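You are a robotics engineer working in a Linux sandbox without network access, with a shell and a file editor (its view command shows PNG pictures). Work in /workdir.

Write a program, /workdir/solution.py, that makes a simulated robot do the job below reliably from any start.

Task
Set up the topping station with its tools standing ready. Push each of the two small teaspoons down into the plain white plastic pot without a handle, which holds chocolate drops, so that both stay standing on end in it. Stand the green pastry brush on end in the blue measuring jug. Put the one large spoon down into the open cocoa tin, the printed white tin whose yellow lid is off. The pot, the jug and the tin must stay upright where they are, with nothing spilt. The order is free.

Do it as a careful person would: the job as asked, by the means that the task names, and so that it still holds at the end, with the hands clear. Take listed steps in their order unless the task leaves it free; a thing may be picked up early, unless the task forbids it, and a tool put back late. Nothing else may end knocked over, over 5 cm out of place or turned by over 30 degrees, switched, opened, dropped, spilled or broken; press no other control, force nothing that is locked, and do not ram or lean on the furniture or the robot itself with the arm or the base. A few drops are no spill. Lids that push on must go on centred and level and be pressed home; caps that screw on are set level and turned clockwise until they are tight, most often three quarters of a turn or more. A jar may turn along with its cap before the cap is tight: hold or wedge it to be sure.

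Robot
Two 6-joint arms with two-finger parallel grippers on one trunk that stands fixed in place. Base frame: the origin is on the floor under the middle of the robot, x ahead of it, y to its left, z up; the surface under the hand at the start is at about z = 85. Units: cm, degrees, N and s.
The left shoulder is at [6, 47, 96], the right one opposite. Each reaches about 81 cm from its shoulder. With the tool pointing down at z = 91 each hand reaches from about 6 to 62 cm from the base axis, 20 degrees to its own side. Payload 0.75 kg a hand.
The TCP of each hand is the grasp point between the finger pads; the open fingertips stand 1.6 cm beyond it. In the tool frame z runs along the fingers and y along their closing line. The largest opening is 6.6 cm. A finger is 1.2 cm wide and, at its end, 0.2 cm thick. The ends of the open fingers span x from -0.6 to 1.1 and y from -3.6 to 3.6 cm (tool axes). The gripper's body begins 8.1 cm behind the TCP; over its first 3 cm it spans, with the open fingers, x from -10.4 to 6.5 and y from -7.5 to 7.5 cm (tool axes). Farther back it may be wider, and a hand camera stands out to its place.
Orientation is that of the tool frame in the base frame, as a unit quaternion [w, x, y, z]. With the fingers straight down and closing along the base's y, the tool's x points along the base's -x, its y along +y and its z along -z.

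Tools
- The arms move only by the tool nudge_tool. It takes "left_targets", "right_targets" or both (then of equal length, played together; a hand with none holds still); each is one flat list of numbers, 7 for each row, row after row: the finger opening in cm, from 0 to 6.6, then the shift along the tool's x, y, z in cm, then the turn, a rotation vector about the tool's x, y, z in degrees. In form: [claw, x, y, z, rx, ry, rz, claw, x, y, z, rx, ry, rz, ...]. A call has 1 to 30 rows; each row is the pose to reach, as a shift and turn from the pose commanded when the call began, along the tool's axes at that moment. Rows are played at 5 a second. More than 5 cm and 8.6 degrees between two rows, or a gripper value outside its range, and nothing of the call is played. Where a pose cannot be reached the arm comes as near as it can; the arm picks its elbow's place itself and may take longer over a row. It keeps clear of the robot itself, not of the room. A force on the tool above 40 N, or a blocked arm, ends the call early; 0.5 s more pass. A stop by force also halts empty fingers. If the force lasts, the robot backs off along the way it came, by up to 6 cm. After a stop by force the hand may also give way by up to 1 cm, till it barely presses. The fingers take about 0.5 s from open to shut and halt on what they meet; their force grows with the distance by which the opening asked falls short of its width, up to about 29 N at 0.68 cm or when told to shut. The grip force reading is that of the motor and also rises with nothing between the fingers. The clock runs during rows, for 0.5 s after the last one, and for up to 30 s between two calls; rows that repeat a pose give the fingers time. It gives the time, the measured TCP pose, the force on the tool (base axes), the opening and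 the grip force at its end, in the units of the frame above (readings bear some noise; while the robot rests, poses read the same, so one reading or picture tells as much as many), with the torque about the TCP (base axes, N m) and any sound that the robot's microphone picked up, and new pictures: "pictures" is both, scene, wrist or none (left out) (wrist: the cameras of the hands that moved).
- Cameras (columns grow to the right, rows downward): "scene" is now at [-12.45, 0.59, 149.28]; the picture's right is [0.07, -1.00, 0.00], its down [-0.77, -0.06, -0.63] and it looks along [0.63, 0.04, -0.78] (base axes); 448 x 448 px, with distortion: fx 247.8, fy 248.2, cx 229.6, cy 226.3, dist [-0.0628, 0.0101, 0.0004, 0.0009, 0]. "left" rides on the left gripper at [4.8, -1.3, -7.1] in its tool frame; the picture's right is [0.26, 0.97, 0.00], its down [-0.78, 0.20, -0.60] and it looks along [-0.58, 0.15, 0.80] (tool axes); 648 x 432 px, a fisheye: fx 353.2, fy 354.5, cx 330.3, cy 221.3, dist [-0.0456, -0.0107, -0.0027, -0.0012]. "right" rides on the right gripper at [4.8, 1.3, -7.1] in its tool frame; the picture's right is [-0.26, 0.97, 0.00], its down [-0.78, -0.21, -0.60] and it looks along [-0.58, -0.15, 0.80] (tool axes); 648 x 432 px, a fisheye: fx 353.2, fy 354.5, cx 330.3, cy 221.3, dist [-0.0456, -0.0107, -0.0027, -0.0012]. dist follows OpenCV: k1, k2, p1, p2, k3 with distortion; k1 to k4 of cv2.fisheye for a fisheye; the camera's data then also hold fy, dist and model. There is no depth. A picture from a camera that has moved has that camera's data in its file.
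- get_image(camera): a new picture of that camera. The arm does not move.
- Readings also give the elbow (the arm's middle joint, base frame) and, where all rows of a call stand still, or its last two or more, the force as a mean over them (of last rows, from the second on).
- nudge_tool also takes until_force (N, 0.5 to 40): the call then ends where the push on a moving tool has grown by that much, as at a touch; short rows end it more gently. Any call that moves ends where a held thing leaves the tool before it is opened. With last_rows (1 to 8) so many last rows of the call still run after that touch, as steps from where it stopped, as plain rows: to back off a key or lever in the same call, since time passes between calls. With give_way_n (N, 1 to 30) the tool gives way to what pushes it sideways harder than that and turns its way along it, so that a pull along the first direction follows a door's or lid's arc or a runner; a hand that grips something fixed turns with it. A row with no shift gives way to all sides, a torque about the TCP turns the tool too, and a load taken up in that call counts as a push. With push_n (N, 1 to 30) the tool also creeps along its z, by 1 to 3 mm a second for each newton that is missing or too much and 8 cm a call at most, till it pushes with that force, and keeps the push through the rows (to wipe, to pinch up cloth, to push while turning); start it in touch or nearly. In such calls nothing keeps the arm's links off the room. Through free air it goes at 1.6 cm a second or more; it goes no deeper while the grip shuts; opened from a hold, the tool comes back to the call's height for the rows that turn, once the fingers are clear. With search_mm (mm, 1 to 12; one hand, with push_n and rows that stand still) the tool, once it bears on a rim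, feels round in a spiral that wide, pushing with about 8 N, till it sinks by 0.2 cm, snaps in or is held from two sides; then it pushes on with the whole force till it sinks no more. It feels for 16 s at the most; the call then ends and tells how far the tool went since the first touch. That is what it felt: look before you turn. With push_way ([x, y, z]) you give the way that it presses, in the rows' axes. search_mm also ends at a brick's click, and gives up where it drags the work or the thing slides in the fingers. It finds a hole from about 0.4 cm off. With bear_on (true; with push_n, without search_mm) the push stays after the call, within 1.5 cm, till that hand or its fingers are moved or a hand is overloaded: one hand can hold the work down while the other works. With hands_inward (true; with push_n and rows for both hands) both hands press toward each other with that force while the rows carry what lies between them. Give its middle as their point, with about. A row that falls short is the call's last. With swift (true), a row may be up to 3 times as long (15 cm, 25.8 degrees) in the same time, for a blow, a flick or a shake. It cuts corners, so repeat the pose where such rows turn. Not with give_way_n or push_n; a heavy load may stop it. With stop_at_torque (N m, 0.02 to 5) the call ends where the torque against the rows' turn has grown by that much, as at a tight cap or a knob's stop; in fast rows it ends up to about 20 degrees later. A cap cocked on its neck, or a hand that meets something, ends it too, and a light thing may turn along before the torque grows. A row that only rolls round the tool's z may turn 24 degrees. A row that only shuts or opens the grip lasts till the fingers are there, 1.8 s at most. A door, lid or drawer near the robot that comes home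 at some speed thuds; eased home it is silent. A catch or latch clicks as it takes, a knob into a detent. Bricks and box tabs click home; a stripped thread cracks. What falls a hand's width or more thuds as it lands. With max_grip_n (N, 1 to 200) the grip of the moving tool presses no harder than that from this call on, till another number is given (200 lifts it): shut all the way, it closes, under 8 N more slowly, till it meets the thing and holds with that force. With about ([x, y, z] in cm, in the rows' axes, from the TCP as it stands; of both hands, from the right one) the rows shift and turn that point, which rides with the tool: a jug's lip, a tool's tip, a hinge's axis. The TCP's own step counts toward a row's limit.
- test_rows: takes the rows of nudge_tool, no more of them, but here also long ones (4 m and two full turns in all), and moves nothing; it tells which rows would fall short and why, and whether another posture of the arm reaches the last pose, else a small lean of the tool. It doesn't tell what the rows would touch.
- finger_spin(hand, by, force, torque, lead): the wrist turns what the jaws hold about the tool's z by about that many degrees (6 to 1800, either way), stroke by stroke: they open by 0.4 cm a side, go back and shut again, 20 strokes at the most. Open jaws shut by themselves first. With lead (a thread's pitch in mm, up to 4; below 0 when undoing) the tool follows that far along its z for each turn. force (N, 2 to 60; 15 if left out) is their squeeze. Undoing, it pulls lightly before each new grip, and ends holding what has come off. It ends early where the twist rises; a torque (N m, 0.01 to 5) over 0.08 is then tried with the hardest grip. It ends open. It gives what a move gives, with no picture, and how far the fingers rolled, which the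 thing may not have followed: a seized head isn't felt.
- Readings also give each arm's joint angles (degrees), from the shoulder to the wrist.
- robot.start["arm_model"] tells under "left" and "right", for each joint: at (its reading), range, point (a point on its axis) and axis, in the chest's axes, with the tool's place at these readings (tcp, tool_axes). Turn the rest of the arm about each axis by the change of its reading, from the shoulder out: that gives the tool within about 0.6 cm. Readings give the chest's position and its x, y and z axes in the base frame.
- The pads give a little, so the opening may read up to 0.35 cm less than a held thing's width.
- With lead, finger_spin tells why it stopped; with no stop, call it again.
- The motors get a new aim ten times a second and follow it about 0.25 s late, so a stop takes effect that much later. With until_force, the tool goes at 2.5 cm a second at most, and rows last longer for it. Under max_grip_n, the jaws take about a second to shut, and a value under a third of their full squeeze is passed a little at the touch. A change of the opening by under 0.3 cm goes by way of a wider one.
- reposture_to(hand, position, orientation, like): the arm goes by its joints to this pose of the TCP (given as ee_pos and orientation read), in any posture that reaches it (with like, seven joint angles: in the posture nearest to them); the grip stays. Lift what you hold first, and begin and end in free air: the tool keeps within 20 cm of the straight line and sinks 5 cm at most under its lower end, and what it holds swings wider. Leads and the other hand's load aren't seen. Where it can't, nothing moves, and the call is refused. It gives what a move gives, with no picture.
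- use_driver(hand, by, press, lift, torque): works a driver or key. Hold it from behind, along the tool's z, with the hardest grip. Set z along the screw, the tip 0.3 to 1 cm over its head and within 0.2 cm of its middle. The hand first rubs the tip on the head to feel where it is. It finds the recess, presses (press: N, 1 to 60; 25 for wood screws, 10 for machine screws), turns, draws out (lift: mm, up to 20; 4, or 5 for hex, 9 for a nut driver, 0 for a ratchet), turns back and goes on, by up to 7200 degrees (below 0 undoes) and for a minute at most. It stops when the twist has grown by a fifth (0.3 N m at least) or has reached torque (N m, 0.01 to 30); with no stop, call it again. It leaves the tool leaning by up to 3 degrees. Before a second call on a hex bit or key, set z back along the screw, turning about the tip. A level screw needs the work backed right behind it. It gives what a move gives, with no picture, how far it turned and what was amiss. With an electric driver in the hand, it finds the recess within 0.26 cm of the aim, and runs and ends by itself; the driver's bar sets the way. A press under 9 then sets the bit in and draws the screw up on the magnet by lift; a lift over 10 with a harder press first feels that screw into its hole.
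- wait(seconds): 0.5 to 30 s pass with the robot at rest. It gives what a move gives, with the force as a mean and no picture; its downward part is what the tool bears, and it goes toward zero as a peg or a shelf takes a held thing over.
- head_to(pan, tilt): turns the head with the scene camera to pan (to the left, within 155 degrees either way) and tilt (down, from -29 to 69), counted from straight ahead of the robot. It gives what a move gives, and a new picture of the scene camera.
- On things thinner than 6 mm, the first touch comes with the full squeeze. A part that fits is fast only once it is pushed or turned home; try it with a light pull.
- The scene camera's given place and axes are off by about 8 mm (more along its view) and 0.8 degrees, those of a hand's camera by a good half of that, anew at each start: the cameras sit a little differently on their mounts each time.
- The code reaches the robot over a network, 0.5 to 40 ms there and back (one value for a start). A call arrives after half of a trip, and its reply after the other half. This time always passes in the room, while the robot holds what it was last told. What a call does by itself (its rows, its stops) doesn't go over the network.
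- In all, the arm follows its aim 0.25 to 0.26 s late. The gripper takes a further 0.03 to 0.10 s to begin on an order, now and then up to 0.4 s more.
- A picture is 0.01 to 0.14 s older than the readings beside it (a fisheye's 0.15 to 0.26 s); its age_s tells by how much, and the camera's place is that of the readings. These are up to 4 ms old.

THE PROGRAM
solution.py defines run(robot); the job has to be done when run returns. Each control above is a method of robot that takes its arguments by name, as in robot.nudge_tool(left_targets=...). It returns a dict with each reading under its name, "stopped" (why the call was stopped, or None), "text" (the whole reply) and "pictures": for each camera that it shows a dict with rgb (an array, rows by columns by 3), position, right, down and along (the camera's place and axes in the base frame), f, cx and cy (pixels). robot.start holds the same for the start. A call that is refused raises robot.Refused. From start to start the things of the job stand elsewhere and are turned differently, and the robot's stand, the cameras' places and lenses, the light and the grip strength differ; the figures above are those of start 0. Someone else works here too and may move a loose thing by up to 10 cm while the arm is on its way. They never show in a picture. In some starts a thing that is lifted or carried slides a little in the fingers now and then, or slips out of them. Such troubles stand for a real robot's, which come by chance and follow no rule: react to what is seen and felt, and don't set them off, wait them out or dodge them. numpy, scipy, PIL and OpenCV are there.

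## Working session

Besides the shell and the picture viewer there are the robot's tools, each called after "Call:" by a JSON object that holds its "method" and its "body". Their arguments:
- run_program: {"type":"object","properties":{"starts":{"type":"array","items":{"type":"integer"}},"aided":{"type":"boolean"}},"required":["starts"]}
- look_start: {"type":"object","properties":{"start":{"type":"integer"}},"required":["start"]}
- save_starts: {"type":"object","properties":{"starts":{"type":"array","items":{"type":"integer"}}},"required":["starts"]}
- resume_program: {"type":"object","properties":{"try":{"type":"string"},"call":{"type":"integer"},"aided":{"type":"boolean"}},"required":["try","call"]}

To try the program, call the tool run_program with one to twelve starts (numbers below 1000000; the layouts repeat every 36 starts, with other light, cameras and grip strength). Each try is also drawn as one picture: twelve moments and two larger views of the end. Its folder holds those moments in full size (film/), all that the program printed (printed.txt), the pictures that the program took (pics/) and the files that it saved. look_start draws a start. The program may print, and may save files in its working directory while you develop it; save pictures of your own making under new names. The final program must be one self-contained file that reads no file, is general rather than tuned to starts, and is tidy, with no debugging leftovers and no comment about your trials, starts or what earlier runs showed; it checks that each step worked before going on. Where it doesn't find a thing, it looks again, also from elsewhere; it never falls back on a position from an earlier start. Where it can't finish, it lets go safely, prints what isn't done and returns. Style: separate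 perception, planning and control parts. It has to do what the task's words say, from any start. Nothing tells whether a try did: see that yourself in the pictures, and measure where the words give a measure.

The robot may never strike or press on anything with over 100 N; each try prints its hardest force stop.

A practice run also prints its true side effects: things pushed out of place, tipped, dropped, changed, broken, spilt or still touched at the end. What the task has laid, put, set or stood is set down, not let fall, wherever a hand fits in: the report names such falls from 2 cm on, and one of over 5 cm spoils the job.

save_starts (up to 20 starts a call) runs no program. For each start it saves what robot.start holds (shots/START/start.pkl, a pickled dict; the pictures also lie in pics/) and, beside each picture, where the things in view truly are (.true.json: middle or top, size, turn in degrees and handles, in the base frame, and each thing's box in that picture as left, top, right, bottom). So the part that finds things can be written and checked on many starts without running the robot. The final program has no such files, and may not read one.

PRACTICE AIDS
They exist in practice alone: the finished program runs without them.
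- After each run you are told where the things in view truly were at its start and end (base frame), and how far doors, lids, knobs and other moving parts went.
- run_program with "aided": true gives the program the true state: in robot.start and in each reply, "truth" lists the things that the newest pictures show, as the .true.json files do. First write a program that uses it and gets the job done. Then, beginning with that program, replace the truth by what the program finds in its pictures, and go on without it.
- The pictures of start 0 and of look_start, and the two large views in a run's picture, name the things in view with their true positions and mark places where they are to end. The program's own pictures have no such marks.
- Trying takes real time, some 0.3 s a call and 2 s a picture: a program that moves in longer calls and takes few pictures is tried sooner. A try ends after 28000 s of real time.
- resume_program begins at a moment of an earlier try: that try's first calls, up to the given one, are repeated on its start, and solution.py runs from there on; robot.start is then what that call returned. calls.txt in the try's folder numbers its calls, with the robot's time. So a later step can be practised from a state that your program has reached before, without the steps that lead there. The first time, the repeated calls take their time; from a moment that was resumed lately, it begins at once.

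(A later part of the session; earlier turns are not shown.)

View /workdir/runs/022_start106/film.png

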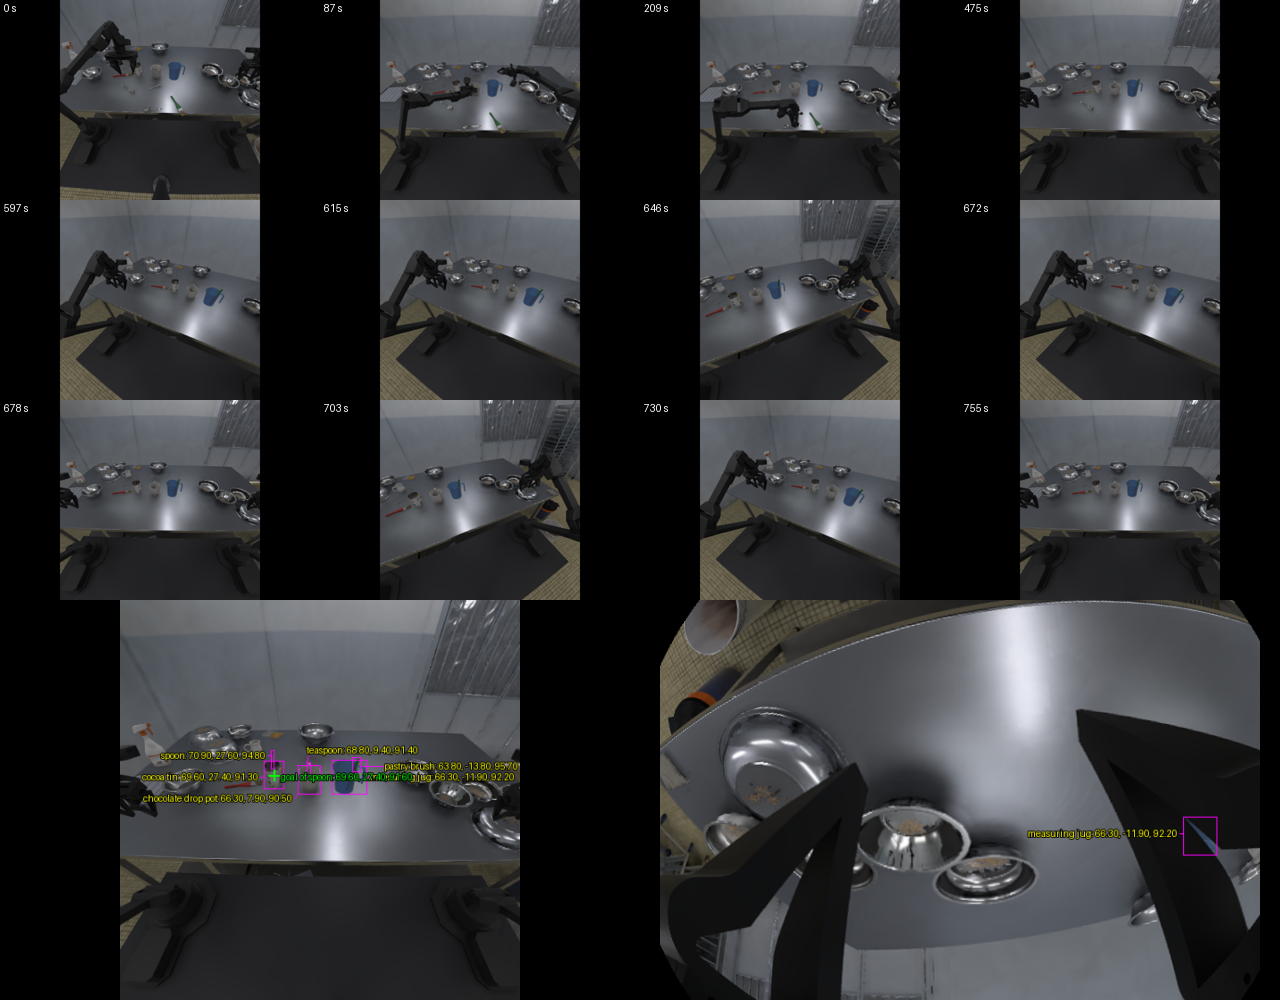

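```bash
cd /workdir/dev && cat t_log.py; python t_log.py 022_start106 left 82 88; python t_log.py 022_start106 left 179 199; cd ..; echo; grep -v "handle\|vessels" runs/022_start9/trace.txt | cut -c1-130 | head -70; echo; tail -22 runs/022_start111/trace.txt | cut -c1-130; ls -l --time-style=full-iso runs/022_*/trace.txt solution.py | cut -c30-
```

```text
from tools import *
# t_log.py run hand from to
L=pickle.load(open(f'/workdir/runs/{sys.argv[1]}/log.pkl','rb'))['log']; h=sys.argv[2]
for i in range(int(sys.argv[3]),int(sys.argv[4])+1):
    n,k,r=L[i]
    if n=='nudge_tool': print(i,len(list(k.values())[0])//7,'claw',list(k.values())[0][0],r[h+'_ee_pos'],r[h+'_opening'],r[h+'_grasp_force'],r[h+'_force'],(r['stopped'] or '')[:50],r.get('sound',''))
82 2 claw 0.0 [27.23, 3.69, 86.49] 0.75 21.2 [5.4, -7.1, 7.4]  
83 4 claw 0.0 [27.12, 3.66, 88.7] 0.75 20.7 [0.0, 0.0, -8.1]  
84 8 claw 0.0 [27.16, 3.74, 96.32] 0.09 0.1 [5.1, -11.7, 4.7] stopped in row 8 (left hand): the held thing left  
85 10 claw 0.0 [27.08, 3.94, 105.26] 0.09 0.0 [-10.1, 23.3, -10.8]  
86 11 claw 0.0 [31.77, 6.09, 100.46] 0.09 0.0 [11.4, -22.6, 5.4]  
87 5 claw 0.0 [31.85, 6.08, 96.3] 0.09 0.0 [0.8, -2.8, 6.0]  
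88 2 claw 0.0 [31.86, 6.02, 95.76] 0.09 0.0 [0.6, -3.3, 5.7]  
179 4 claw 0.0 [63.91, 11.24, 112.33] 0.72 20.8 [20.4, -9.3, -1.3]  
180 3 claw 0.0 [63.92, 11.32, 111.3] 0.72 21.1 [3.3, 0.4, 4.4]  
181 2 claw 0.0 [63.85, 11.28, 110.48] 0.72 20.7 [1.8, 0.1, 4.0]  
182 2 claw 0.0 [63.91, 11.35, 109.45] 0.72 20.2 [1.8, 0.5, 5.0]  
183 2 claw 0.0 [64.05, 11.31, 108.52] 0.72 20.7 [1.4, -0.4, 3.4]  
184 2 claw 0.0 [64.02, 11.35, 107.61] 0.72 20.9 [1.9, 0.2, 4.1]  
185 2 claw 0.0 [64.09, 11.34, 106.73] 0.72 21.0 [1.6, -0.8, 4.6]  
186 2 claw 0.0 [64.15, 11.38, 105.86] 0.72 20.8 [0.7, -0.7, 4.3]  
187 12 claw 0.0 [63.41, 12.64, 99.51] 0.72 20.8 [1.8, -3.7, 4.4]  
188 2 claw 0.0 [63.41, 12.65, 98.92] 0.72 20.7 [2.0, -2.7, 5.0]  
189 2 claw 0.0 [63.51, 12.63, 98.41] 0.72 20.7 [1.8, -1.7, 4.8]  
190 2 claw 0.0 [63.44, 12.67, 97.99] 0.72 20.4 [3.0, -1.9, 5.3]  
191 2 claw 0.0 [63.37, 12.71, 97.61] 0.72 20.2 [2.7, -1.4, 5.8]  
192 2 claw 0.0 [63.4, 12.68, 97.19] 0.72 20.7 [0.7, -1.0, 5.2]  
193 2 claw 0.0 [63.38, 12.65, 96.94] 0.72 21.2 [2.0, -1.7, 6.1]  
194 2 claw 0.0 [63.42, 12.62, 96.92] 0.69 20.4 [1.0, -1.5, 8.3]  
195 2 claw 0.0 [63.44, 12.61, 96.83] 0.09 0.1 [-2.1, 1.0, 1.5] stopped in row 2 (left hand): the held thing left  
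196 29 claw 6.6 [63.45, 12.59, 96.88] 0.09 0.0 [-1.0, 0.9, 1.1]  
197 16 claw 0.0 [63.02, 12.9, 116.9] 0.09 0.1 [0.7, -0.6, -7.4]  
198 4 claw 0.0 [63.32, 12.45, 115.71] 0.09 0.0 [-16.9, 6.9, -2.6]  
199 30 claw 0.0 [49.17, 8.72, 104.21] 0.09 0.1 [-5.9, 3.7, -0.6]  

[4]  scene t0.49(34,-7,2) b0.37(45,-17,4) s0.33(38,32,-126) t0.30(39,10,11)
[4]  plan teaspoon right side 1 tilt 20 roll 0 hold 3.1 cost 6.2 
[6]    wrist t0.54(32,-7,-3) t0.17(22,11,-88)
[6]  plan teaspoon right side 1 tilt 28 roll 0 hold 3.1 cost 5.9 
[27]   taken 0.77 hold 3.0
[27]    stand face 1.0 at -152
[29]    align 0.70
[29]    show d[-3.5 -1.9  7. ] r[-0. -0. 24.] gap 3.3
[33]    side 0.41 off [-1.  -0.3 -1.6] rot [ 7.9 -8.1]
[33]    dist 0.28 off [-0.2  0.5  0.1] rot [-4.2 -1.6]
[33]    stand face 1.0 at -152
[33]    belief2 [-5.5 -2.8 28.8] tilt 112 ERR [-0.2  0.3 -0.6] true tilt 106
[36]    side 0.46 off [0.3 0.1 1.2] rot [-0.4  0.8]
[36]    dist 0.19 off [ 0.5 -1.  -0.1] rot [-0.2 -0.1]
[36]    stand face 1.0 at -152
[36]    belief1 [-1.5 -0.7 24.1] tilt 103 ERR [-0.3  0.7 -0.4] true tilt 101
[39]    side 0.41 off [-1.2 -0.6  0.4] rot [ 3.5 -7. ]
[39]    dist 0.16 off [ 0.  -0.1 -0. ] rot [0.1 0.1]
[39] TROUBLE ('the teaspoon cannot be stood up as it is held',)
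[70]  scene t0.40(44,5,45) b0.32(44,-19,4) s0.32(37,30,-125) t0.25(38,9,13) t0.16(73,-52,-164)
[70]  plan teaspoon right side -1 tilt 36 roll 0 hold 3.1 cost 6.6 
[72]    wrist t0.54(44,6,41) t0.38(39,11,4)
[72]  plan teaspoon right side -1 tilt 36 roll 0 hold 3.1 cost 6.7 
[91]   taken 0.72 hold 3.5
[91]    stand face 0.8 at -121
[93]    align 0.66
[93]    show d[-1.4 -5.5  0. ] r[-5.   8.6 -0. ] gap 1.1
[97]    side 0.50 off [-0.2 -0.1 -0.7] rot [ 2.5 -5.1]
[97]    dist 0.36 off [ 0.5 -1.1 -0.1] rot [-0.4 -0.2]
[97] TROUBLE ('the teaspoon cannot be stood up as it is held',)
[126]  scene b0.37(44,-18,4) s0.33(38,30,-125) t0.32(44,-5,86) t0.27(39,9,10)
[126]  plan brush right side -1 tilt 14 roll 0 hold 3.4 cost 1.1 
[128]    wrist b0.62(44,-17,-1)
[128]  plan brush right side -1 tilt 14 roll 0 hold 3.4 cost 1.1 
[148]   taken 2.08 hold 3.0
[148]    stand face 1.0 at -136
[150]    align 0.64
[150]    show d[0. 0. 0.] r[0. 0. 0.] gap 6.7
[154]    side 0.56 off [-0.2 -0.  -1.6] rot [ 3.3 -4.4]
[154]    dist 0.63 off [-0.2  0.9 -0.3] rot [-7.1 -1.8]
[154]    stand face 1.0 at -144
[154]    belief2 [-1.2 -1.1 27.9] tilt 99 ERR [-0.  -0.1 -0.3] true tilt 98
[157]    side 0.62 off [-0.2 -0.   0.3] rot [ 0.5 -0.8]
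[157]    dist 0.72 off [-0.  0. -0.] rot [-0.5 -0.1]
[157]    stand face 1.0 at -144
[157]    belief2 [-1.7 -1.3 30. ] tilt 98 ERR [-0.3  0.  -0.4] true tilt 97
[187]    lowered [-0.   0.3 -0.7] open 2.02 error [-0.6  0.8 -1.6]
[190]    standing 0.26 lean 10 placed [-3.2 -2.  10.1] true (array([-1.7, -0.4,  9.3]), 122)
[194]  scene t0.33(39,9,11) s0.33(37,30,-126) t0.29(44,-5,86)
[194]  plan spoon left side 1 tilt 14 roll 0 hold 5.6 cost 0.1 
[196]    wrist s0.57(37,33,-121) s0.16(23,29,90)
[196]  plan spoon left side 1 tilt 14 roll 0 hold 5.6 cost 0.1 
[215]   taken 0.97 hold 5.5
[215]    stand face 0.0 at -52
[217]    align 0.50
[217]    show d[0. 0. 0.] r[0. 0. 0.] gap 5.3
[221]    side 0.56 off [ 0.7 -0.2  1. ] rot [-4.1 -4.2]
[221]    dist 0.42 off [-0.  -0.  -0.1] rot [ 1.8 -0.8]
[221]    stand face 0.0 at -99
[221]    belief2 [ 1.3 -0.4 27.6] tilt 97 ERR [ 0.3 -0.2 -0. ] true tilt 99
[224]    side 0.61 off [ 0. -0. -0.] rot [-0.3 -0.3]
[224]    dist 0.41 off [-0.  -0.1 -0.1] rot [ 1.5 -0.6]
[224]    stand face 0.0 at -75
[224]    belief2 [ 0.1 -0.5 26.8] tilt 93 ERR [ 0.4 -0.1 -0.2] true tilt 96
[245]    lowered [-0.1 -0.3  0.7] open 0.97 error [ 0.7 -0.3  0.8]
[248]    standing 0.40 lean 7 placed [-0.3 -0.4 10.5] true (array([-0.2, -0.4, 10. ]), 86)
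[252]  scene t0.31(44,-5,86) t0.28(39,9,11)
[252]  plan teaspoon right side 1 tilt 20 roll 0 hold 3.1 cost 6.3 
[254]    wrist t0.52(44,-2,83)
[254]  plan teaspoon right side 1 tilt 20 roll 0 hold 3.1 cost 6.3 

[242]    lowered [-0.3 -0.1  0.9] open 2.16 error [ 0.9 -3.3  1.9]
[245]    standing 0.67 lean 13 placed [-3.5 -2.4 11.7] true (array([-3.2, -2.9, 10.6]), 105)
[250]  vessels jug0.64[ 60.3 -39.5] tin0.57[45.8 -1.1] pot0.44[ 72.1 -17.9] shift [0.3 1.1]
[250]  scene s0.33(29,14,-57)
[250]  plan spoon left side -1 tilt 14 roll 0 hold 5.6 cost 0.3 
[252]    wrist s0.38(30,13,-58) s0.15(24,11,87)
[252]  plan spoon left side -1 tilt 14 roll 0 hold 5.6 cost 0.3 
[254]    handle 0.58 [-0.9 -0.7] -1 z85.0
[257]    handle 0.57 [ 0.1 -0.2] -0 z85.0
[267]    handle 0.61 [ 0.  -0.3] 1 z85.3 frozen
[270]   taken 0.9 hold 5.8
[270]    stand face 0.0 at -76
[272]    align 0.62
[272]    show d[0. 0. 0.] r[0. 0. 0.] gap 4.0
[276]    side 0.65 off [ 0.6 -0.3  0.7] rot [3.  1.6]
[276]    dist 0.50 off [0.2 0.5 0. ] rot [-1.8  0.8]
[276]    stand face 0.0 at -76
[276]    belief2 [ 1.2 -0.9 27.5] tilt 85 ERR [-0.4 -0.2 -0.1] true tilt 86
[298]    lowered [-0.   0.3  0.1] open 0.86 error [0.9 0.2 0.7]
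[301]    standing 0.37 lean 19 placed [ 0.2 -0.6 10. ] true (array([ 1.8, -2.4, 10.9]), 75)
[305]  vessels jug0.67[ 60.3 -39.5] tin0.61[46.  -1.1] pot0.44[ 72.1 -17.9] shift [0.1 0.9]
[305]  scene 
47 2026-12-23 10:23:01.256100252 +0000 runs/022_start106/trace.txt
22 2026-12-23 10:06:44.059642217 +0000 runs/022_start111/trace.txt
56 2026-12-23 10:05:57.208577112 +0000 runs/022_start25/trace.txt
59 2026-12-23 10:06:31.210733796 +0000 runs/022_start42/trace.txt
35 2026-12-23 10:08:41.036676072 +0000 runs/022_start46/trace.txt
91 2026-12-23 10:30:23.538226078 +0000 runs/022_start9/trace.txt
72 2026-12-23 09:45:15.228648400 +0000 solution.py
```

```bash
cd /workdir; ls; wc -l src/*.py
```

```text
dev
pics
runs
shots
solution.py
src
start0
   247 src/00_head.py
   265 src/10_view.py
   107 src/11_flat.py
   137 src/12_vessel.py
   136 src/13_held.py
   159 src/14_table.py
   179 src/20_arm.py
   248 src/21_plan.py
   231 src/30_control.py
   516 src/40_job.py
  2225 total
```

```bash
cd /workdir; cat src/00_head.py src/20_arm.py src/30_control.py
```

```text
"""Sets up the topping station: teaspoons into the pot, brush into the jug, spoon into the tin.

Perception fits outline models of the things to the pictures. Planning chooses a hand, a grasp and
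free paths. Control moves the soft arms and checks each step. Units are cm and degrees.
"""
import copy
import itertools
from dataclasses import dataclass, replace
from functools import cached_property, reduce

import cv2
import numpy as np
from scipy.spatial import cKDTree
from scipy.spatial.transform import Rotation

TABLE = 85.0
UP = np.array([0.0, 0.0, 1.0])
HANDS = ("left", "right")


# ======================================================================================
# Geometry
# ======================================================================================

def norm(v):
    return np.linalg.norm(v, axis=-1)


def unit(v):
    v = np.asarray(v, float)
    return v / (norm(v)[..., None] + 1e-12)


def vector(*parts):
    return np.stack(np.broadcast_arrays(*parts), -1).astype(float)


def heading(angle):
    a = np.radians(angle)
    return vector(np.cos(a), np.sin(a), 0.0)


def bearing(v):
    return np.degrees(np.arctan2(v[..., 1], v[..., 0]))


def wrapped(angle):
    return (angle + 180.0) % 360.0 - 180.0


def angle_between(a, b):
    return np.degrees(np.arccos(np.clip(np.sum(unit(a) * unit(b), -1), -1, 1)))


def turn(rotvec):
    """Rotation matrices for rotation vectors."""
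    v = np.asarray(rotvec, float)
    return Rotation.from_rotvec(v.reshape(-1, 3), degrees=True).as_matrix().reshape(v.shape + (3,))


def turn_y(angle):
    return turn(vector(0.0, angle, 0.0))


def turn_z(angle):
    return turn(vector(0.0, 0.0, angle))


def rotvec_of(matrix):
    return Rotation.from_matrix(matrix).as_rotvec(degrees=True)


def transposed(matrix):
    return np.swapaxes(matrix, -1, -2)


def rotated(matrix, v):
    return np.einsum("...ij,...j->...i", matrix, v)


def grid(*axes):
    """All combinations of the given values, one to a row."""
    return np.stack(np.meshgrid(*axes, indexing="ij"), -1).reshape(-1, len(axes)).astype(float)


def steps(half, step):
    n = int(round(half / step))
    return np.arange(-n, n + 1) * step


@dataclass(eq=False)
class Pose:
    """A place p and axes R; both may carry leading batch dimensions."""
    p: np.ndarray
    R: np.ndarray

    def __matmul__(self, other):
        return Pose(self.p + rotated(self.R, other.p), self.R @ other.R)

    def __getitem__(self, index):
        return Pose(self.p[index], self.R[index])

    def inverse(self):
        return Pose(-rotated(transposed(self.R), self.p), transposed(self.R))

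    def shifted(self, shift):
        p = self.p + shift
        return Pose(p, np.broadcast_to(self.R, p.shape + (3,)))

    def point(self, local):
        return self.p + rotated(self.R, np.asarray(local, float))

    def points(self, local):
        return self.p[..., None, :] + local @ transposed(self.R)


# ======================================================================================
# The things of the job
# ======================================================================================

@dataclass(frozen=True)
class VesselKind:
    name: str
    foot_radius: float
    rim_radius: float
    height: float
    floor: float


@dataclass(frozen=True)
class UtensilKind:
    """Its frame has the origin under the handle's end, x towards the head and z up as it lies."""
    name: str
    count: int
    profile: tuple      # rows of distance from the handle's end, half width, height; five round the end
    thickness: float
    outlined: float     # how much of the length shows as an outline on the table
    head: float         # where the widest part is
    hold: float         # where the fingers take it for standing it up
    tilts: tuple        # how far the fingers may lean towards the head as they take it
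    rolls: tuple        # how far they may lean sideways, to get it from beside a vessel
    opening: float      # how wide the fingers are as they come down around it
    squeeze: float      # the grip that keeps it from swinging without rolling it over
    vessel: VesselKind
    aside: float        # how far off the vessel's middle it is set down
    leans: tuple        # how far it may lean to that side, so that it comes to rest on the nearest rim
    topples: float      # the cost of leaning it edgeways, from where it may topple any way
    push: float         # how far the hand is sent beyond where it stops; a hard push makes a tip skid on a bare floor

    @property
    def length(self):
        return self.profile[-1][0]

    def half_width(self, along):
        return np.interp(along, *np.array(self.profile).T[[0, 1]])

    def height(self, along):
        return np.interp(along, *np.array(self.profile).T[[0, 2]])

    def spine(self, along):
        return vector(along, 0.0, self.height(along))


SPOON_PROFILE = np.array([
    (0.0, 0.0, 0.15), (0.03, 0.16, 0.15), (0.12, 0.3, 0.15), (0.26, 0.41, 0.15), (0.45, 0.45, 0.15),
    (2.0, 0.41, 0.33), (5.0, 0.3, 0.75), (7.0, 0.22, 1.05), (8.6, 0.19, 1.25),
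    (9.4, 0.25, 1.15), (9.9, 0.8, 1.05), (10.6, 1.27, 1.05), (11.5, 1.43, 1.1), (12.5, 1.25, 1.15),
    (13.4, 0.8, 1.2), (14.0, 0.2, 1.25)])
BRUSH_PROFILE = (
    (0.0, 0.0, 0.55), (0.01, 0.3, 0.55), (0.04, 0.55, 0.55), (0.15, 0.72, 0.55), (0.45, 0.8, 0.55),
    (7.3, 0.68, 0.55), (12.0, 1.75, 0.55), (21.0, 1.75, 0.55))

POT = VesselKind("pot", 4.4, 5.3, 11.0, 0.4)
TIN = VesselKind("tin", 3.75, 3.75, 12.5, 0.4)
JUG = VesselKind("jug", 5.0, 5.95, 14.4, 0.4)
VESSELS = (JUG, TIN, POT)

TEASPOON = UtensilKind("teaspoon", 2, tuple(map(tuple, SPOON_PROFILE)), thickness=0.16, outlined=14.0, head=11.6,
                       hold=3.1, tilts=(12, 20, 28, 36), rolls=(-22, -11, 11, 22), opening=3.4, squeeze=18,
                       vessel=POT, aside=2.5, leans=(9,), topples=3, push=1.3)
SPOON = UtensilKind("spoon", 1, tuple(map(tuple, SPOON_PROFILE * 1.35)), thickness=0.22, outlined=18.9, head=15.7,
                    hold=5.6, tilts=(5, 14, 23, 32), rolls=(-24, -12, 12, 24), opening=3.6, squeeze=25,
                    vessel=TIN, aside=0.0, leans=(2, 8), topples=0, push=1.1)
BRUSH = UtensilKind("brush", 1, BRUSH_PROFILE, thickness=1.1, outlined=14.2, head=18.0,
                    hold=3.4, tilts=(-4, 5, 14, 23), rolls=(-11, 11), opening=5.4, squeeze=30,
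                    vessel=JUG, aside=2.6, leans=(7.5,), topples=5, push=0.65)
UTENSILS = (TEASPOON, BRUSH, SPOON)      # the short ones first: they are least in the way of the others


@dataclass(eq=False)
class Vessel:
    kind: VesselKind
    foot: np.ndarray
    score: float = 0.0
    handle_bearings: tuple = ()     # the ways in which the jug's handle may point
    holds: tuple = ()               # the utensils that were let go in it, relative to its foot

    @property
    def mouth(self):
        return self.foot + UP * self.kind.height

    def shifted(self, shift):
        return replace(self, foot=self.foot + shift)


@dataclass(eq=False)
class Utensil:
    kind: UtensilKind
    pose: Pose
    score: float = 0.0

    @property
    def yaw(self):
        return float(bearing(self.pose.R[:, 0]))

    @property
    def middle(self):
        return self.at(self.kind.length / 2)

    @property
    def tip(self):
        return self.at(self.kind.length)

    def at(self, along):
        return self.pose.point(self.kind.spine(along))

    def spine(self, count=12):
        return self.at(np.linspace(0, self.kind.length, count))

    def front(self):
        """Points along its head and neck."""
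        return self.at(np.linspace(self.kind.head - 3, self.kind.length, 4))

    def shifted(self, shift):
        return replace(self, pose=self.pose.shifted(shift))

    def turned(self, axis, angle):
        """The same, turned about the place where it is held."""
        centre, R = self.at(self.kind.hold), turn(angle * unit(axis))
        return replace(self, pose=Pose(centre - R @ centre, R) @ self.pose)

    def rolled(self, angle):
        return self.turned(self.at(self.kind.hold + 1) - self.at(self.kind.hold - 1), angle)

    def swung(self, angle):
        """For one in a tool's frame: the same, with its head swung the way the fingers point."""
        return self.turned(np.cross(self.pose.R[:, 0], (0, 0, 1)), angle)


# ======================================================================================
# Planning: the arm, its body and the room
# ======================================================================================

class Kinematics:
    """A six-joint arm with a spherical wrist. Angles count as on the right arm, the wrist bent down."""
    JOINTS = [0, 1, 3, 4, 5, 6]

    def __init__(self, model, chest):
        points, axes = np.array(model["point"]), np.array(model["axis"])
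        upper, fore, hand = points[3] - points[1], points[5] - points[3], model["tcp"] - points[5]
        self.shoulder = points[1] + chest
        self.lengths = norm(np.array([upper, fore, hand]))
        self.crook = float(np.degrees(np.arctan2(np.cross(UP, upper) @ axes[1], upper[2])) - model["at"][1])
        self.signs = np.sign([axes[0, 2], 1, 1, axes[4] @ fore, 1, axes[6] @ hand])
        self.limits = np.array(model["range"])[self.JOINTS].T

    def angles(self, reading):
        return np.array(reading)[self.JOINTS] * self.signs

    def links(self, q):
        """The elbow, the wrist and the tool's pose."""
        waist = turn_z(q[..., 0])
        elbow = self.shoulder + (waist @ turn_y(q[..., 1] + self.crook))[..., 2] * self.lengths[0]
        fore = waist @ turn_y(q[..., 1] + q[..., 2])
        wrist = elbow + fore[..., 2] * self.lengths[1]
        R = fore @ turn_z(q[..., 3]) @ turn_y(q[..., 4]) @ turn_z(q[..., 5])
        return elbow, wrist, Pose(wrist + R[..., 2] * self.lengths[2], R)

    def tool(self, q):
        return self.links(q)[2]

    def solve(self, tool):
        """Joint angles for tool poses, and their ease: 1 far from all limits, below 0 out of reach."""
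        upper, fore, hand = self.lengths
        w = tool.p - tool.R[..., 2] * hand - self.shoulder
        bend = np.arccos(np.clip((norm(w) ** 2 - upper ** 2 - fore ** 2) / (2 * upper * fore), -1, 1))
        lean = np.arctan2(norm(w[..., :2]), w[..., 2]) - np.arctan2(fore * np.sin(bend), upper + fore * np.cos(bend))
        q1, q2, q3 = bearing(w), np.degrees(lean) - self.crook, np.degrees(bend) + self.crook
        M = transposed(turn_z(q1) @ turn_y(q2 + q3)) @ tool.R
        q = vector(q1, q2, q3, bearing(M[..., 2]), np.degrees(np.arccos(np.clip(M[..., 2, 2], -1, 1))),
                   np.degrees(np.arctan2(M[..., 2, 1], -M[..., 2, 0])))
        to_limit = np.minimum(q - self.limits[0], self.limits[1] - q).min(-1)
        ease = np.min([(upper + fore - 0.8 - norm(w)) / 4.6, (to_limit - 3) / 14, (q[..., 4] - 8) / 18,
                       (100 - np.abs(q1)) / 10, (norm(w[..., :2]) - 6) / 6], 0)
        return q, np.minimum(ease, 1)


HAND_BALLS = np.array(
    [(x, y, -9.6, 2.0) for x in (-1.5, 1.5) for y in (-6.2, -3.0, 3.0, 6.2)]
    + [(5.3, 0, -8.3, 2.4), (-9.2, 0, -12.3, 2.9), (-5.5, 0, -13.3, 2.6),
       (0, 0, -11.5, 3.8), (0, 0, -16.0, 4.2), (0, 0, -20.0, 4.5)])
FINGER_BALLS = np.array([(0.25, 0.1, 1.1, 0.62), (0.2, 0.3, -0.2, 1.05), (0.1, 0.7, -2.1, 1.6),
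                         (-1.0, 1.3, -4.2, 1.45), (1.0, 1.3, -4.2, 1.45),
                         (-1.5, 1.7, -6.1, 1.6), (1.5, 1.7, -6.1, 1.6)])


def finger_balls(opening):
    return np.concatenate([(FINGER_BALLS + [0, opening / 2, 0, 0]) * [1, side, 1, 1] for side in (-1, 1)])


def utensil_balls(kind, pose):
    along = np.linspace(0.5, kind.length - 0.8, 8)
    return np.c_[pose.points(kind.spine(along)), kind.half_width(along) + 0.4]


def body_balls(kinematics, q, carried):
    """Centres and radii of balls that cover an arm; 'carried' are further balls in the tool frame."""
    elbow, wrist, tool = kinematics.links(q)
    t = np.linspace(0, 1, 6)[1:, None]
    local = np.concatenate([carried, HAND_BALLS])
    centres = [tool.points(local[:, :3]), wrist[..., None, :] + (elbow - wrist)[..., None, :] * t,
               elbow[..., None, :] + (kinematics.shoulder - elbow)[..., None, :] * t[:3]]
    return np.concatenate(centres, -2), np.concatenate([local[:, 3], np.full(8, 4.6)])


def vessel_columns(vessel):
    """Upright cylinders that cover a vessel, as rows of x, y, radius, bottom and top."""
    top = vessel.mouth[2]
    columns = [(*vessel.foot[:2], vessel.kind.rim_radius + 0.1, TABLE, top)]
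    for way in heading(np.array(vessel.handle_bearings)):
        columns += [(*(vessel.foot + out * way)[:2], 1.4, TABLE + 4, top) for out in (-5.6, 7.0, 9.0)]
    return np.array(columns)


def leaning_columns(vessel):
    """Cylinders that cover the handles that stand out of a vessel, whichever way they lean."""
    return np.reshape([(*vessel.foot[:2], vessel.kind.rim_radius + 0.5 * (one.kind.length - vessel.kind.height),
                        vessel.mouth[2], TABLE + one.kind.length + 1) for one in vessel.holds], (-1, 5))


def column_gaps(columns, centres):
    """The distance from each point to the nearest column."""
    gaps = np.full(centres.shape[:-1], 99.0)
    for x, y, radius, bottom, top in columns:
        out = np.hypot(centres[..., 0] - x, centres[..., 1] - y) - radius
        over = np.maximum(centres[..., 2] - top, bottom - centres[..., 2])
        inside = np.minimum(np.maximum(out, over), 0)
        gaps = np.minimum(gaps, np.hypot(np.maximum(out, 0), np.maximum(over, 0)) + inside)
    return gaps


def wall_gaps(vessel, centres):
    """The distance from each point to the wall of a vessel."""
    out = norm((centres - vessel.foot)[..., :2]) - vessel.kind.rim_radius + 0.1
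    return np.hypot(out, np.maximum(centres[..., 2] - vessel.mouth[2], 0)) - 0.1


def ball_gaps(balls, centres):
    """The distance from each point to the nearest ball."""
    gaps = np.full(centres.shape[:-1], 99.0)
    for centre, radius in zip(*balls):
        gaps = np.minimum(gaps, norm(centres - centre) - radius)
    return gaps


def sight_gaps(centres, radii, eye, points):
    """How far the nearest ball lies from the line of sight to each point."""
    offsets, rays = (centres - eye)[..., None, :, :], unit(points - eye)[..., None, :]
    return (norm(np.cross(offsets, rays)) - radii).min(-1)


@dataclass
class Room:
    """What an arm must keep clear of: columns, the other arm, and low things anywhere on the table."""
    columns: np.ndarray
    other_arm: tuple
    watched: Vessel = None      # does not count as hiding itself
    LOW_THINGS = 6.0
    ARM_GAP = 3.0

    def without(self, vessel):
        own = np.concatenate([vessel_columns(vessel), leaning_columns(vessel)])
        return Room(self.columns[norm(self.columns[:, None] - own).min(1) > 0], self.other_arm)

    def clearance(self, centres, radii, floor=TABLE + LOW_THINGS):
        gaps = np.minimum(column_gaps(self.columns, centres), centres[..., 2] - floor)
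        return (np.minimum(gaps, ball_gaps(self.other_arm, centres) - self.ARM_GAP) - radii).min(-1)


def strain(ease):
    """The cost of an ease or a clearance given as a share of the comfortable one."""
    return np.where(ease > 0, 4 * (1 - np.clip(ease, 0, 1)) ** 2, np.inf)


def plan_path(kinematics, room, carried, start, goal):
    """Joint waypoints from start to goal that keep clear of the room, or None."""
    rng = np.random.default_rng(0)
    ends = np.array([start, goal])
    end_gaps = room.clearance(*body_balls(kinematics, ends, carried))
    end_balls = body_balls(kinematics, ends, carried)[0]
    t = np.linspace(0, 1, 15)[:-1, None]

    def costs(vias):
        knots = np.concatenate([np.tile(start, (len(vias), 1, 1)), vias, np.tile(goal, (len(vias), 1, 1))], 1)
        legs = np.diff(knots, axis=1)
        q = (knots[:, :-1, None] + legs[:, :, None] * t).reshape(len(vias), -1, 6)
        centres, radii = body_balls(kinematics, q, carried)
        away = norm(centres[..., None, :, :] - end_balls).max(-1)
        wanted = np.minimum((end_gaps + 0.25 * away).min(-1) - 0.3, 4.0)
        lack = np.maximum(wanted - room.clearance(centres, radii), 0).max(-1)
        return norm(legs * [2, 2, 1.5, 0.5, 0.8, 0.4]).sum(-1) + 150 * lack, lack

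    low = np.maximum(kinematics.limits[0] + 4, [-100, -70, 30, -180, 12, -180])
    high = kinematics.limits[1] - 4
    best = start + np.outer((1 / 3, 2 / 3), goal - start)
    cost, lack = (value[0] for value in costs(best[None]))
    for spread in (1.0, 1.0, 0.5, 0.5, 0.25, 1.5, 1.0, 0.5, 0.25, 0.12):
        if lack == 0:
            break
        noise = rng.normal(size=(90, 2, 6)) * [14, 16, 18, 25, 22, 30] * spread * rng.uniform(0.3, 1.2, (90, 1, 1))
        near_ends = ends + (best - ends) * rng.uniform(0, 1.2, (90, 2, 1))
        vias = np.clip(np.where(rng.random((90, 1, 1)) < 0.5, best, near_ends) + noise, low, high)
        tried, lacks = costs(vias)
        if tried.min() < cost:
            best, cost, lack = vias[tried.argmin()], tried.min(), lacks[tried.argmin()]
    return np.array([*best, goal]) if lack < 1.5 else None


# ======================================================================================
# Control: moving the soft arms
# ======================================================================================

class Trouble(Exception):
    """A step did not work; the job looks anew and tries again."""


class Moved(Trouble):
    """A vessel no longer stands where the step was planned for."""


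class Link:
    """The robot with its newest readings."""

    def __init__(self, robot):
        self.robot = robot
        self.readings = dict(robot.start)

    def call(self, name, **arguments):
        try:
            reply = getattr(self.robot, name)(**arguments)
        except self.robot.Refused as refusal:
            raise Trouble(f"{name} was refused: {refusal}") from refusal
        self.readings.update(reply)
        return reply

    def picture(self, camera):
        return self.call("get_image", camera=camera)["pictures"][camera]


def subdivided(kinematics, knots, step, swing):
    """Joint knots with more between them, so that the tool goes at most 'step' cm and 'swing' degrees."""
    path = [knots[0]]
    for a, b in zip(knots, knots[1:]):
        t = np.linspace(0, 1, 9)[:, None]
        tools = kinematics.tool(a + (b - a) * t)
        turned = norm(rotvec_of(transposed(tools.R[:-1]) @ tools.R[1:]))
        need = 8 * max(norm(np.diff(tools.p, axis=0)).max() / step, turned.max() / swing, np.abs(b - a).max() / 90)
        path += list(a + (b - a) * np.linspace(0, 1, int(need) + 2)[1:, None])


class Arm:
    """One arm. Each joint trails its command by its friction, which the commands make up for."""

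    def __init__(self, link, hand):
        self.link, self.hand = link, hand
        self.kinematics = Kinematics(link.readings["arm_model"][hand], np.array(link.readings["chest position"]))
        self.ways = np.zeros(6)
        self.command = self.q - self.trail(self.q, self.ways)
        self.claw = FULL_OPENING
        self.load = None        # the held utensil, in the tool frame
        self.width = 0.0        # how wide its handle read when it lay so
        self.grasp = None       # how it was taken from the table
        self.mount_errors = []
        self.sight = self.set_right(View(link.readings["pictures"][hand]))
        self.sight.pose = self.tool.inverse() @ self.sight.pose

    @property
    def q(self):
        return self.kinematics.angles(self.link.readings[self.hand + "_joint angles"])

    @property
    def tool(self):
        return self.kinematics.tool(self.q)

    @property
    def opening(self):
        return self.link.readings[self.hand + "_opening"]

    @property
    def force(self):
        return np.array(self.link.readings[self.hand + "_force"])

    def carried(self):
        """Balls that cover the fingers and what they hold, in the tool frame."""
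        fingers = finger_balls(self.opening)
        return np.concatenate([fingers, utensil_balls(self.load.kind, self.load.pose)]) if self.load else fingers

    def balls(self):
        return body_balls(self.kinematics, self.q, self.carried())

    def trail(self, q, ways):
        """The reading less the command, for joints that last moved in the given ways (1 or -1)."""
        elbow, wrist, tool = self.kinematics.links(q)
        out = heading(q[0])
        load = (elbow - self.kinematics.shoulder + 0.5 * (wrist - elbow) + 0.15 * (tool.p - wrist)) @ out / 30
        middle = np.array([0, 0.2 + 1.0 * load, 0.43, 0, 0.1, 0])
        friction = np.array([0.14, 0.45 + 0.6 * abs(load), 0.33, 0.16, 0.2, 0.25])
        return middle - friction * ways

    def follow(self, knots, step=3.5, learn=True, start=None):
        """Moves through joint knots. With 'start', goes on from that aim, as when pressing on something."""
        before = self.q
        path = subdivided(self.kinematics, [before if start is None else start, *knots], step, 2.1 * step)
        commands, reached = [self.command], path[0].copy()
        moved = np.zeros(6)
        for i, q in enumerate(path[1:], 1):
            ahead = path[min(i + 1, len(path) - 1)] - reached
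            ways = np.where(np.abs(ahead) > 0.15, np.sign(ahead), self.ways)
            if (ways != self.ways).any():
                commands.append(reached - self.trail(reached, ways))
            aim = np.where(ways * (q - reached) > 0, q, reached)
            moved = np.where(ways != self.ways, 0, moved) + np.abs(aim - reached)
            self.ways, reached = ways, aim
            commands.append(reached - self.trail(reached, ways))
        commands = np.clip(commands, self.kinematics.limits[0] + 0.5, self.kinematics.limits[1] - 0.5)
        self.play([*subdivided(self.kinematics, commands, 4.7, 8.2)[1:], commands[-1]])
        if learn:
            miss = self.q - self.command - self.trail(self.q, self.ways)
            self.command = self.command + np.where(moved > 0.25, 0.8, 0.4) * miss

    def play(self, commands, **options):
        """Plays joint commands as rows of the tool."""
        for i in range(0, len(commands), 30):
            chunk = np.array(commands[i:i + 30])
            relative = self.kinematics.tool(self.command).inverse() @ self.kinematics.tool(chunk)
            rows = np.c_[np.full(len(chunk), self.claw), relative.p, rotvec_of(relative.R)]
            reply = self.link.call("nudge_tool", **{self.hand + "_targets": rows.ravel().tolist()}, **options)
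            self.command = chunk[-1]
            if reply["stopped"] or np.abs(self.q - self.command).max() > 12:
                self.ways, self.command = np.zeros(6), self.q
                raise Trouble(f"the {self.hand} arm was stopped: {reply['stopped']}")

    def grip(self, claw, **options):
        self.claw = claw
        self.play([self.command] * 2, **options)

    def let_go(self):
        self.grip(min(self.opening + RELEASE, FULL_OPENING))
        self.load = None

    def holds_something(self):
        return self.load is not None and self.opening > 0.04

    def check_load(self):
        if not self.holds_something():
            raise Trouble(f"the {self.load.kind.name} is not in the hand")

    def note_load(self, load):
        self.load, self.width = load, self.opening

    def load_guesses(self):
        """How the utensil may lie in the fingers by now.

        A tapering handle that reads a little thinner or wider has slid. One that reads thin has rolled on its edge.
        """
        load, kind = self.load, self.load.kind
        if kind is BRUSH:
            return [load]
        if self.opening < 0.85 * kind.half_width(kind.hold):
            return [load.rolled(angle) for angle in ((0, 180) if abs(load.pose.R[1, 2]) > 0.7 else (90, -90))]
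        taper = kind.half_width(kind.hold - 1) - kind.half_width(kind.hold + 1)
        slid = (self.opening - self.width) / taper
        return [load.shifted(load.pose.R[:, 0] * slid) if abs(slid) < 3 else load]

    def fingertip_height(self):
        return self.tool.point(fingertips(self.opening))[:, 2].min()

    def line(self, start, goal):
        """Joint knots along a straight line of the tool."""
        swing = rotvec_of(start.R.T @ goal.R)
        t = np.linspace(0, 1, int(norm(goal.p - start.p) / 1.5 + norm(swing) / 4) + 2)[1:, None]
        knots, ease = self.kinematics.solve(Pose(start.p + (goal.p - start.p) * t, start.R @ turn(swing * t)))
        if ease.min() < -0.15 or np.abs(np.diff(np.vstack([self.q, knots]), axis=0)).max() > 60:
            raise Trouble(f"the {self.hand} hand cannot go straight there")
        return knots

    def slide_to(self, goal, step=1.5, within=0.25):
        """Goes straight to a pose through free air and corrects until it is there."""
        for _ in range(3):
            self.follow(self.line(self.tool, goal), step)
            if norm(self.tool.p - goal.p) < within:
                return
        if norm(self.tool.p - goal.p) > 1.5:
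            raise Trouble(f"the {self.hand} hand was held up on its way")

    def rise(self, height):
        """Goes straight up by that height, or by as much of it as the arm reaches."""
        heights = np.linspace(0, height, 12)
        reached = np.minimum.accumulate(self.kinematics.solve(self.tool.shifted(np.outer(heights, UP)))[1]) > -0.15
        if reached[1]:
            self.slide_to(self.tool.shifted(UP * heights[reached][-1]), within=1.0)

    def press(self, way, most, lag=0.45, step=0.3, keep=0.2):
        """Creeps along a way until the hand falls behind by 'lag' cm or stalls with force; eases that to 'keep' cm.

        Tells whether it met something.
        """
        origin = self.tool
        aim, q = origin, self.q
        depths = np.linspace(0, most, int(np.ceil(most / step)) + 1)
        commands, reached = [self.command], 0.0
        for depth in depths[1:]:
            goal = origin.shifted(way * depth)
            knots = self.line(aim, goal)
            self.follow(knots, 1.0, learn=False, start=q)
            aim, q = goal, knots[-1]
            commands.append(self.command)
            before, reached = reached, (self.tool.p - origin.p) @ way
            if depth - reached > lag or (reached - before < 0.3 * step and -self.force @ way > 16):
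                eased = min(reached + keep, depth - step)
                self.play([[np.interp(eased, depths[:len(commands)], joint) for joint in np.transpose(commands)]])
                return True
        return False

    def unload(self):
        """Lifts the hand just so far that it no longer presses down."""
        origin = self.tool
        for height in np.arange(0.25, 1.1, 0.15):
            self.follow(self.line(self.tool, origin.shifted(UP * height)), learn=False)
            if self.tool.p[2] > origin.p[2] + 0.1:
                return

    def view(self):
        return self.set_right(View(self.link.picture(self.hand)))

    def set_right(self, view):
        """Corrects the place of the hand's camera by the fingers in its picture, and masks them."""
        tool = self.tool
        if self.opening > FULL_OPENING - 0.1 and len(self.mount_errors) < 5:
            error = camera_mount_error(view, tool)
            self.mount_errors += [] if error is None else [error]
        if self.mount_errors:
            view.pose = view.pose.shifted(tool.R @ np.median(self.mount_errors, 0))
        for side in (-1, 1):
            view.hide(tool.point(finger_body(side, self.opening)), 5 if self.mount_errors else 20)
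        return view
```

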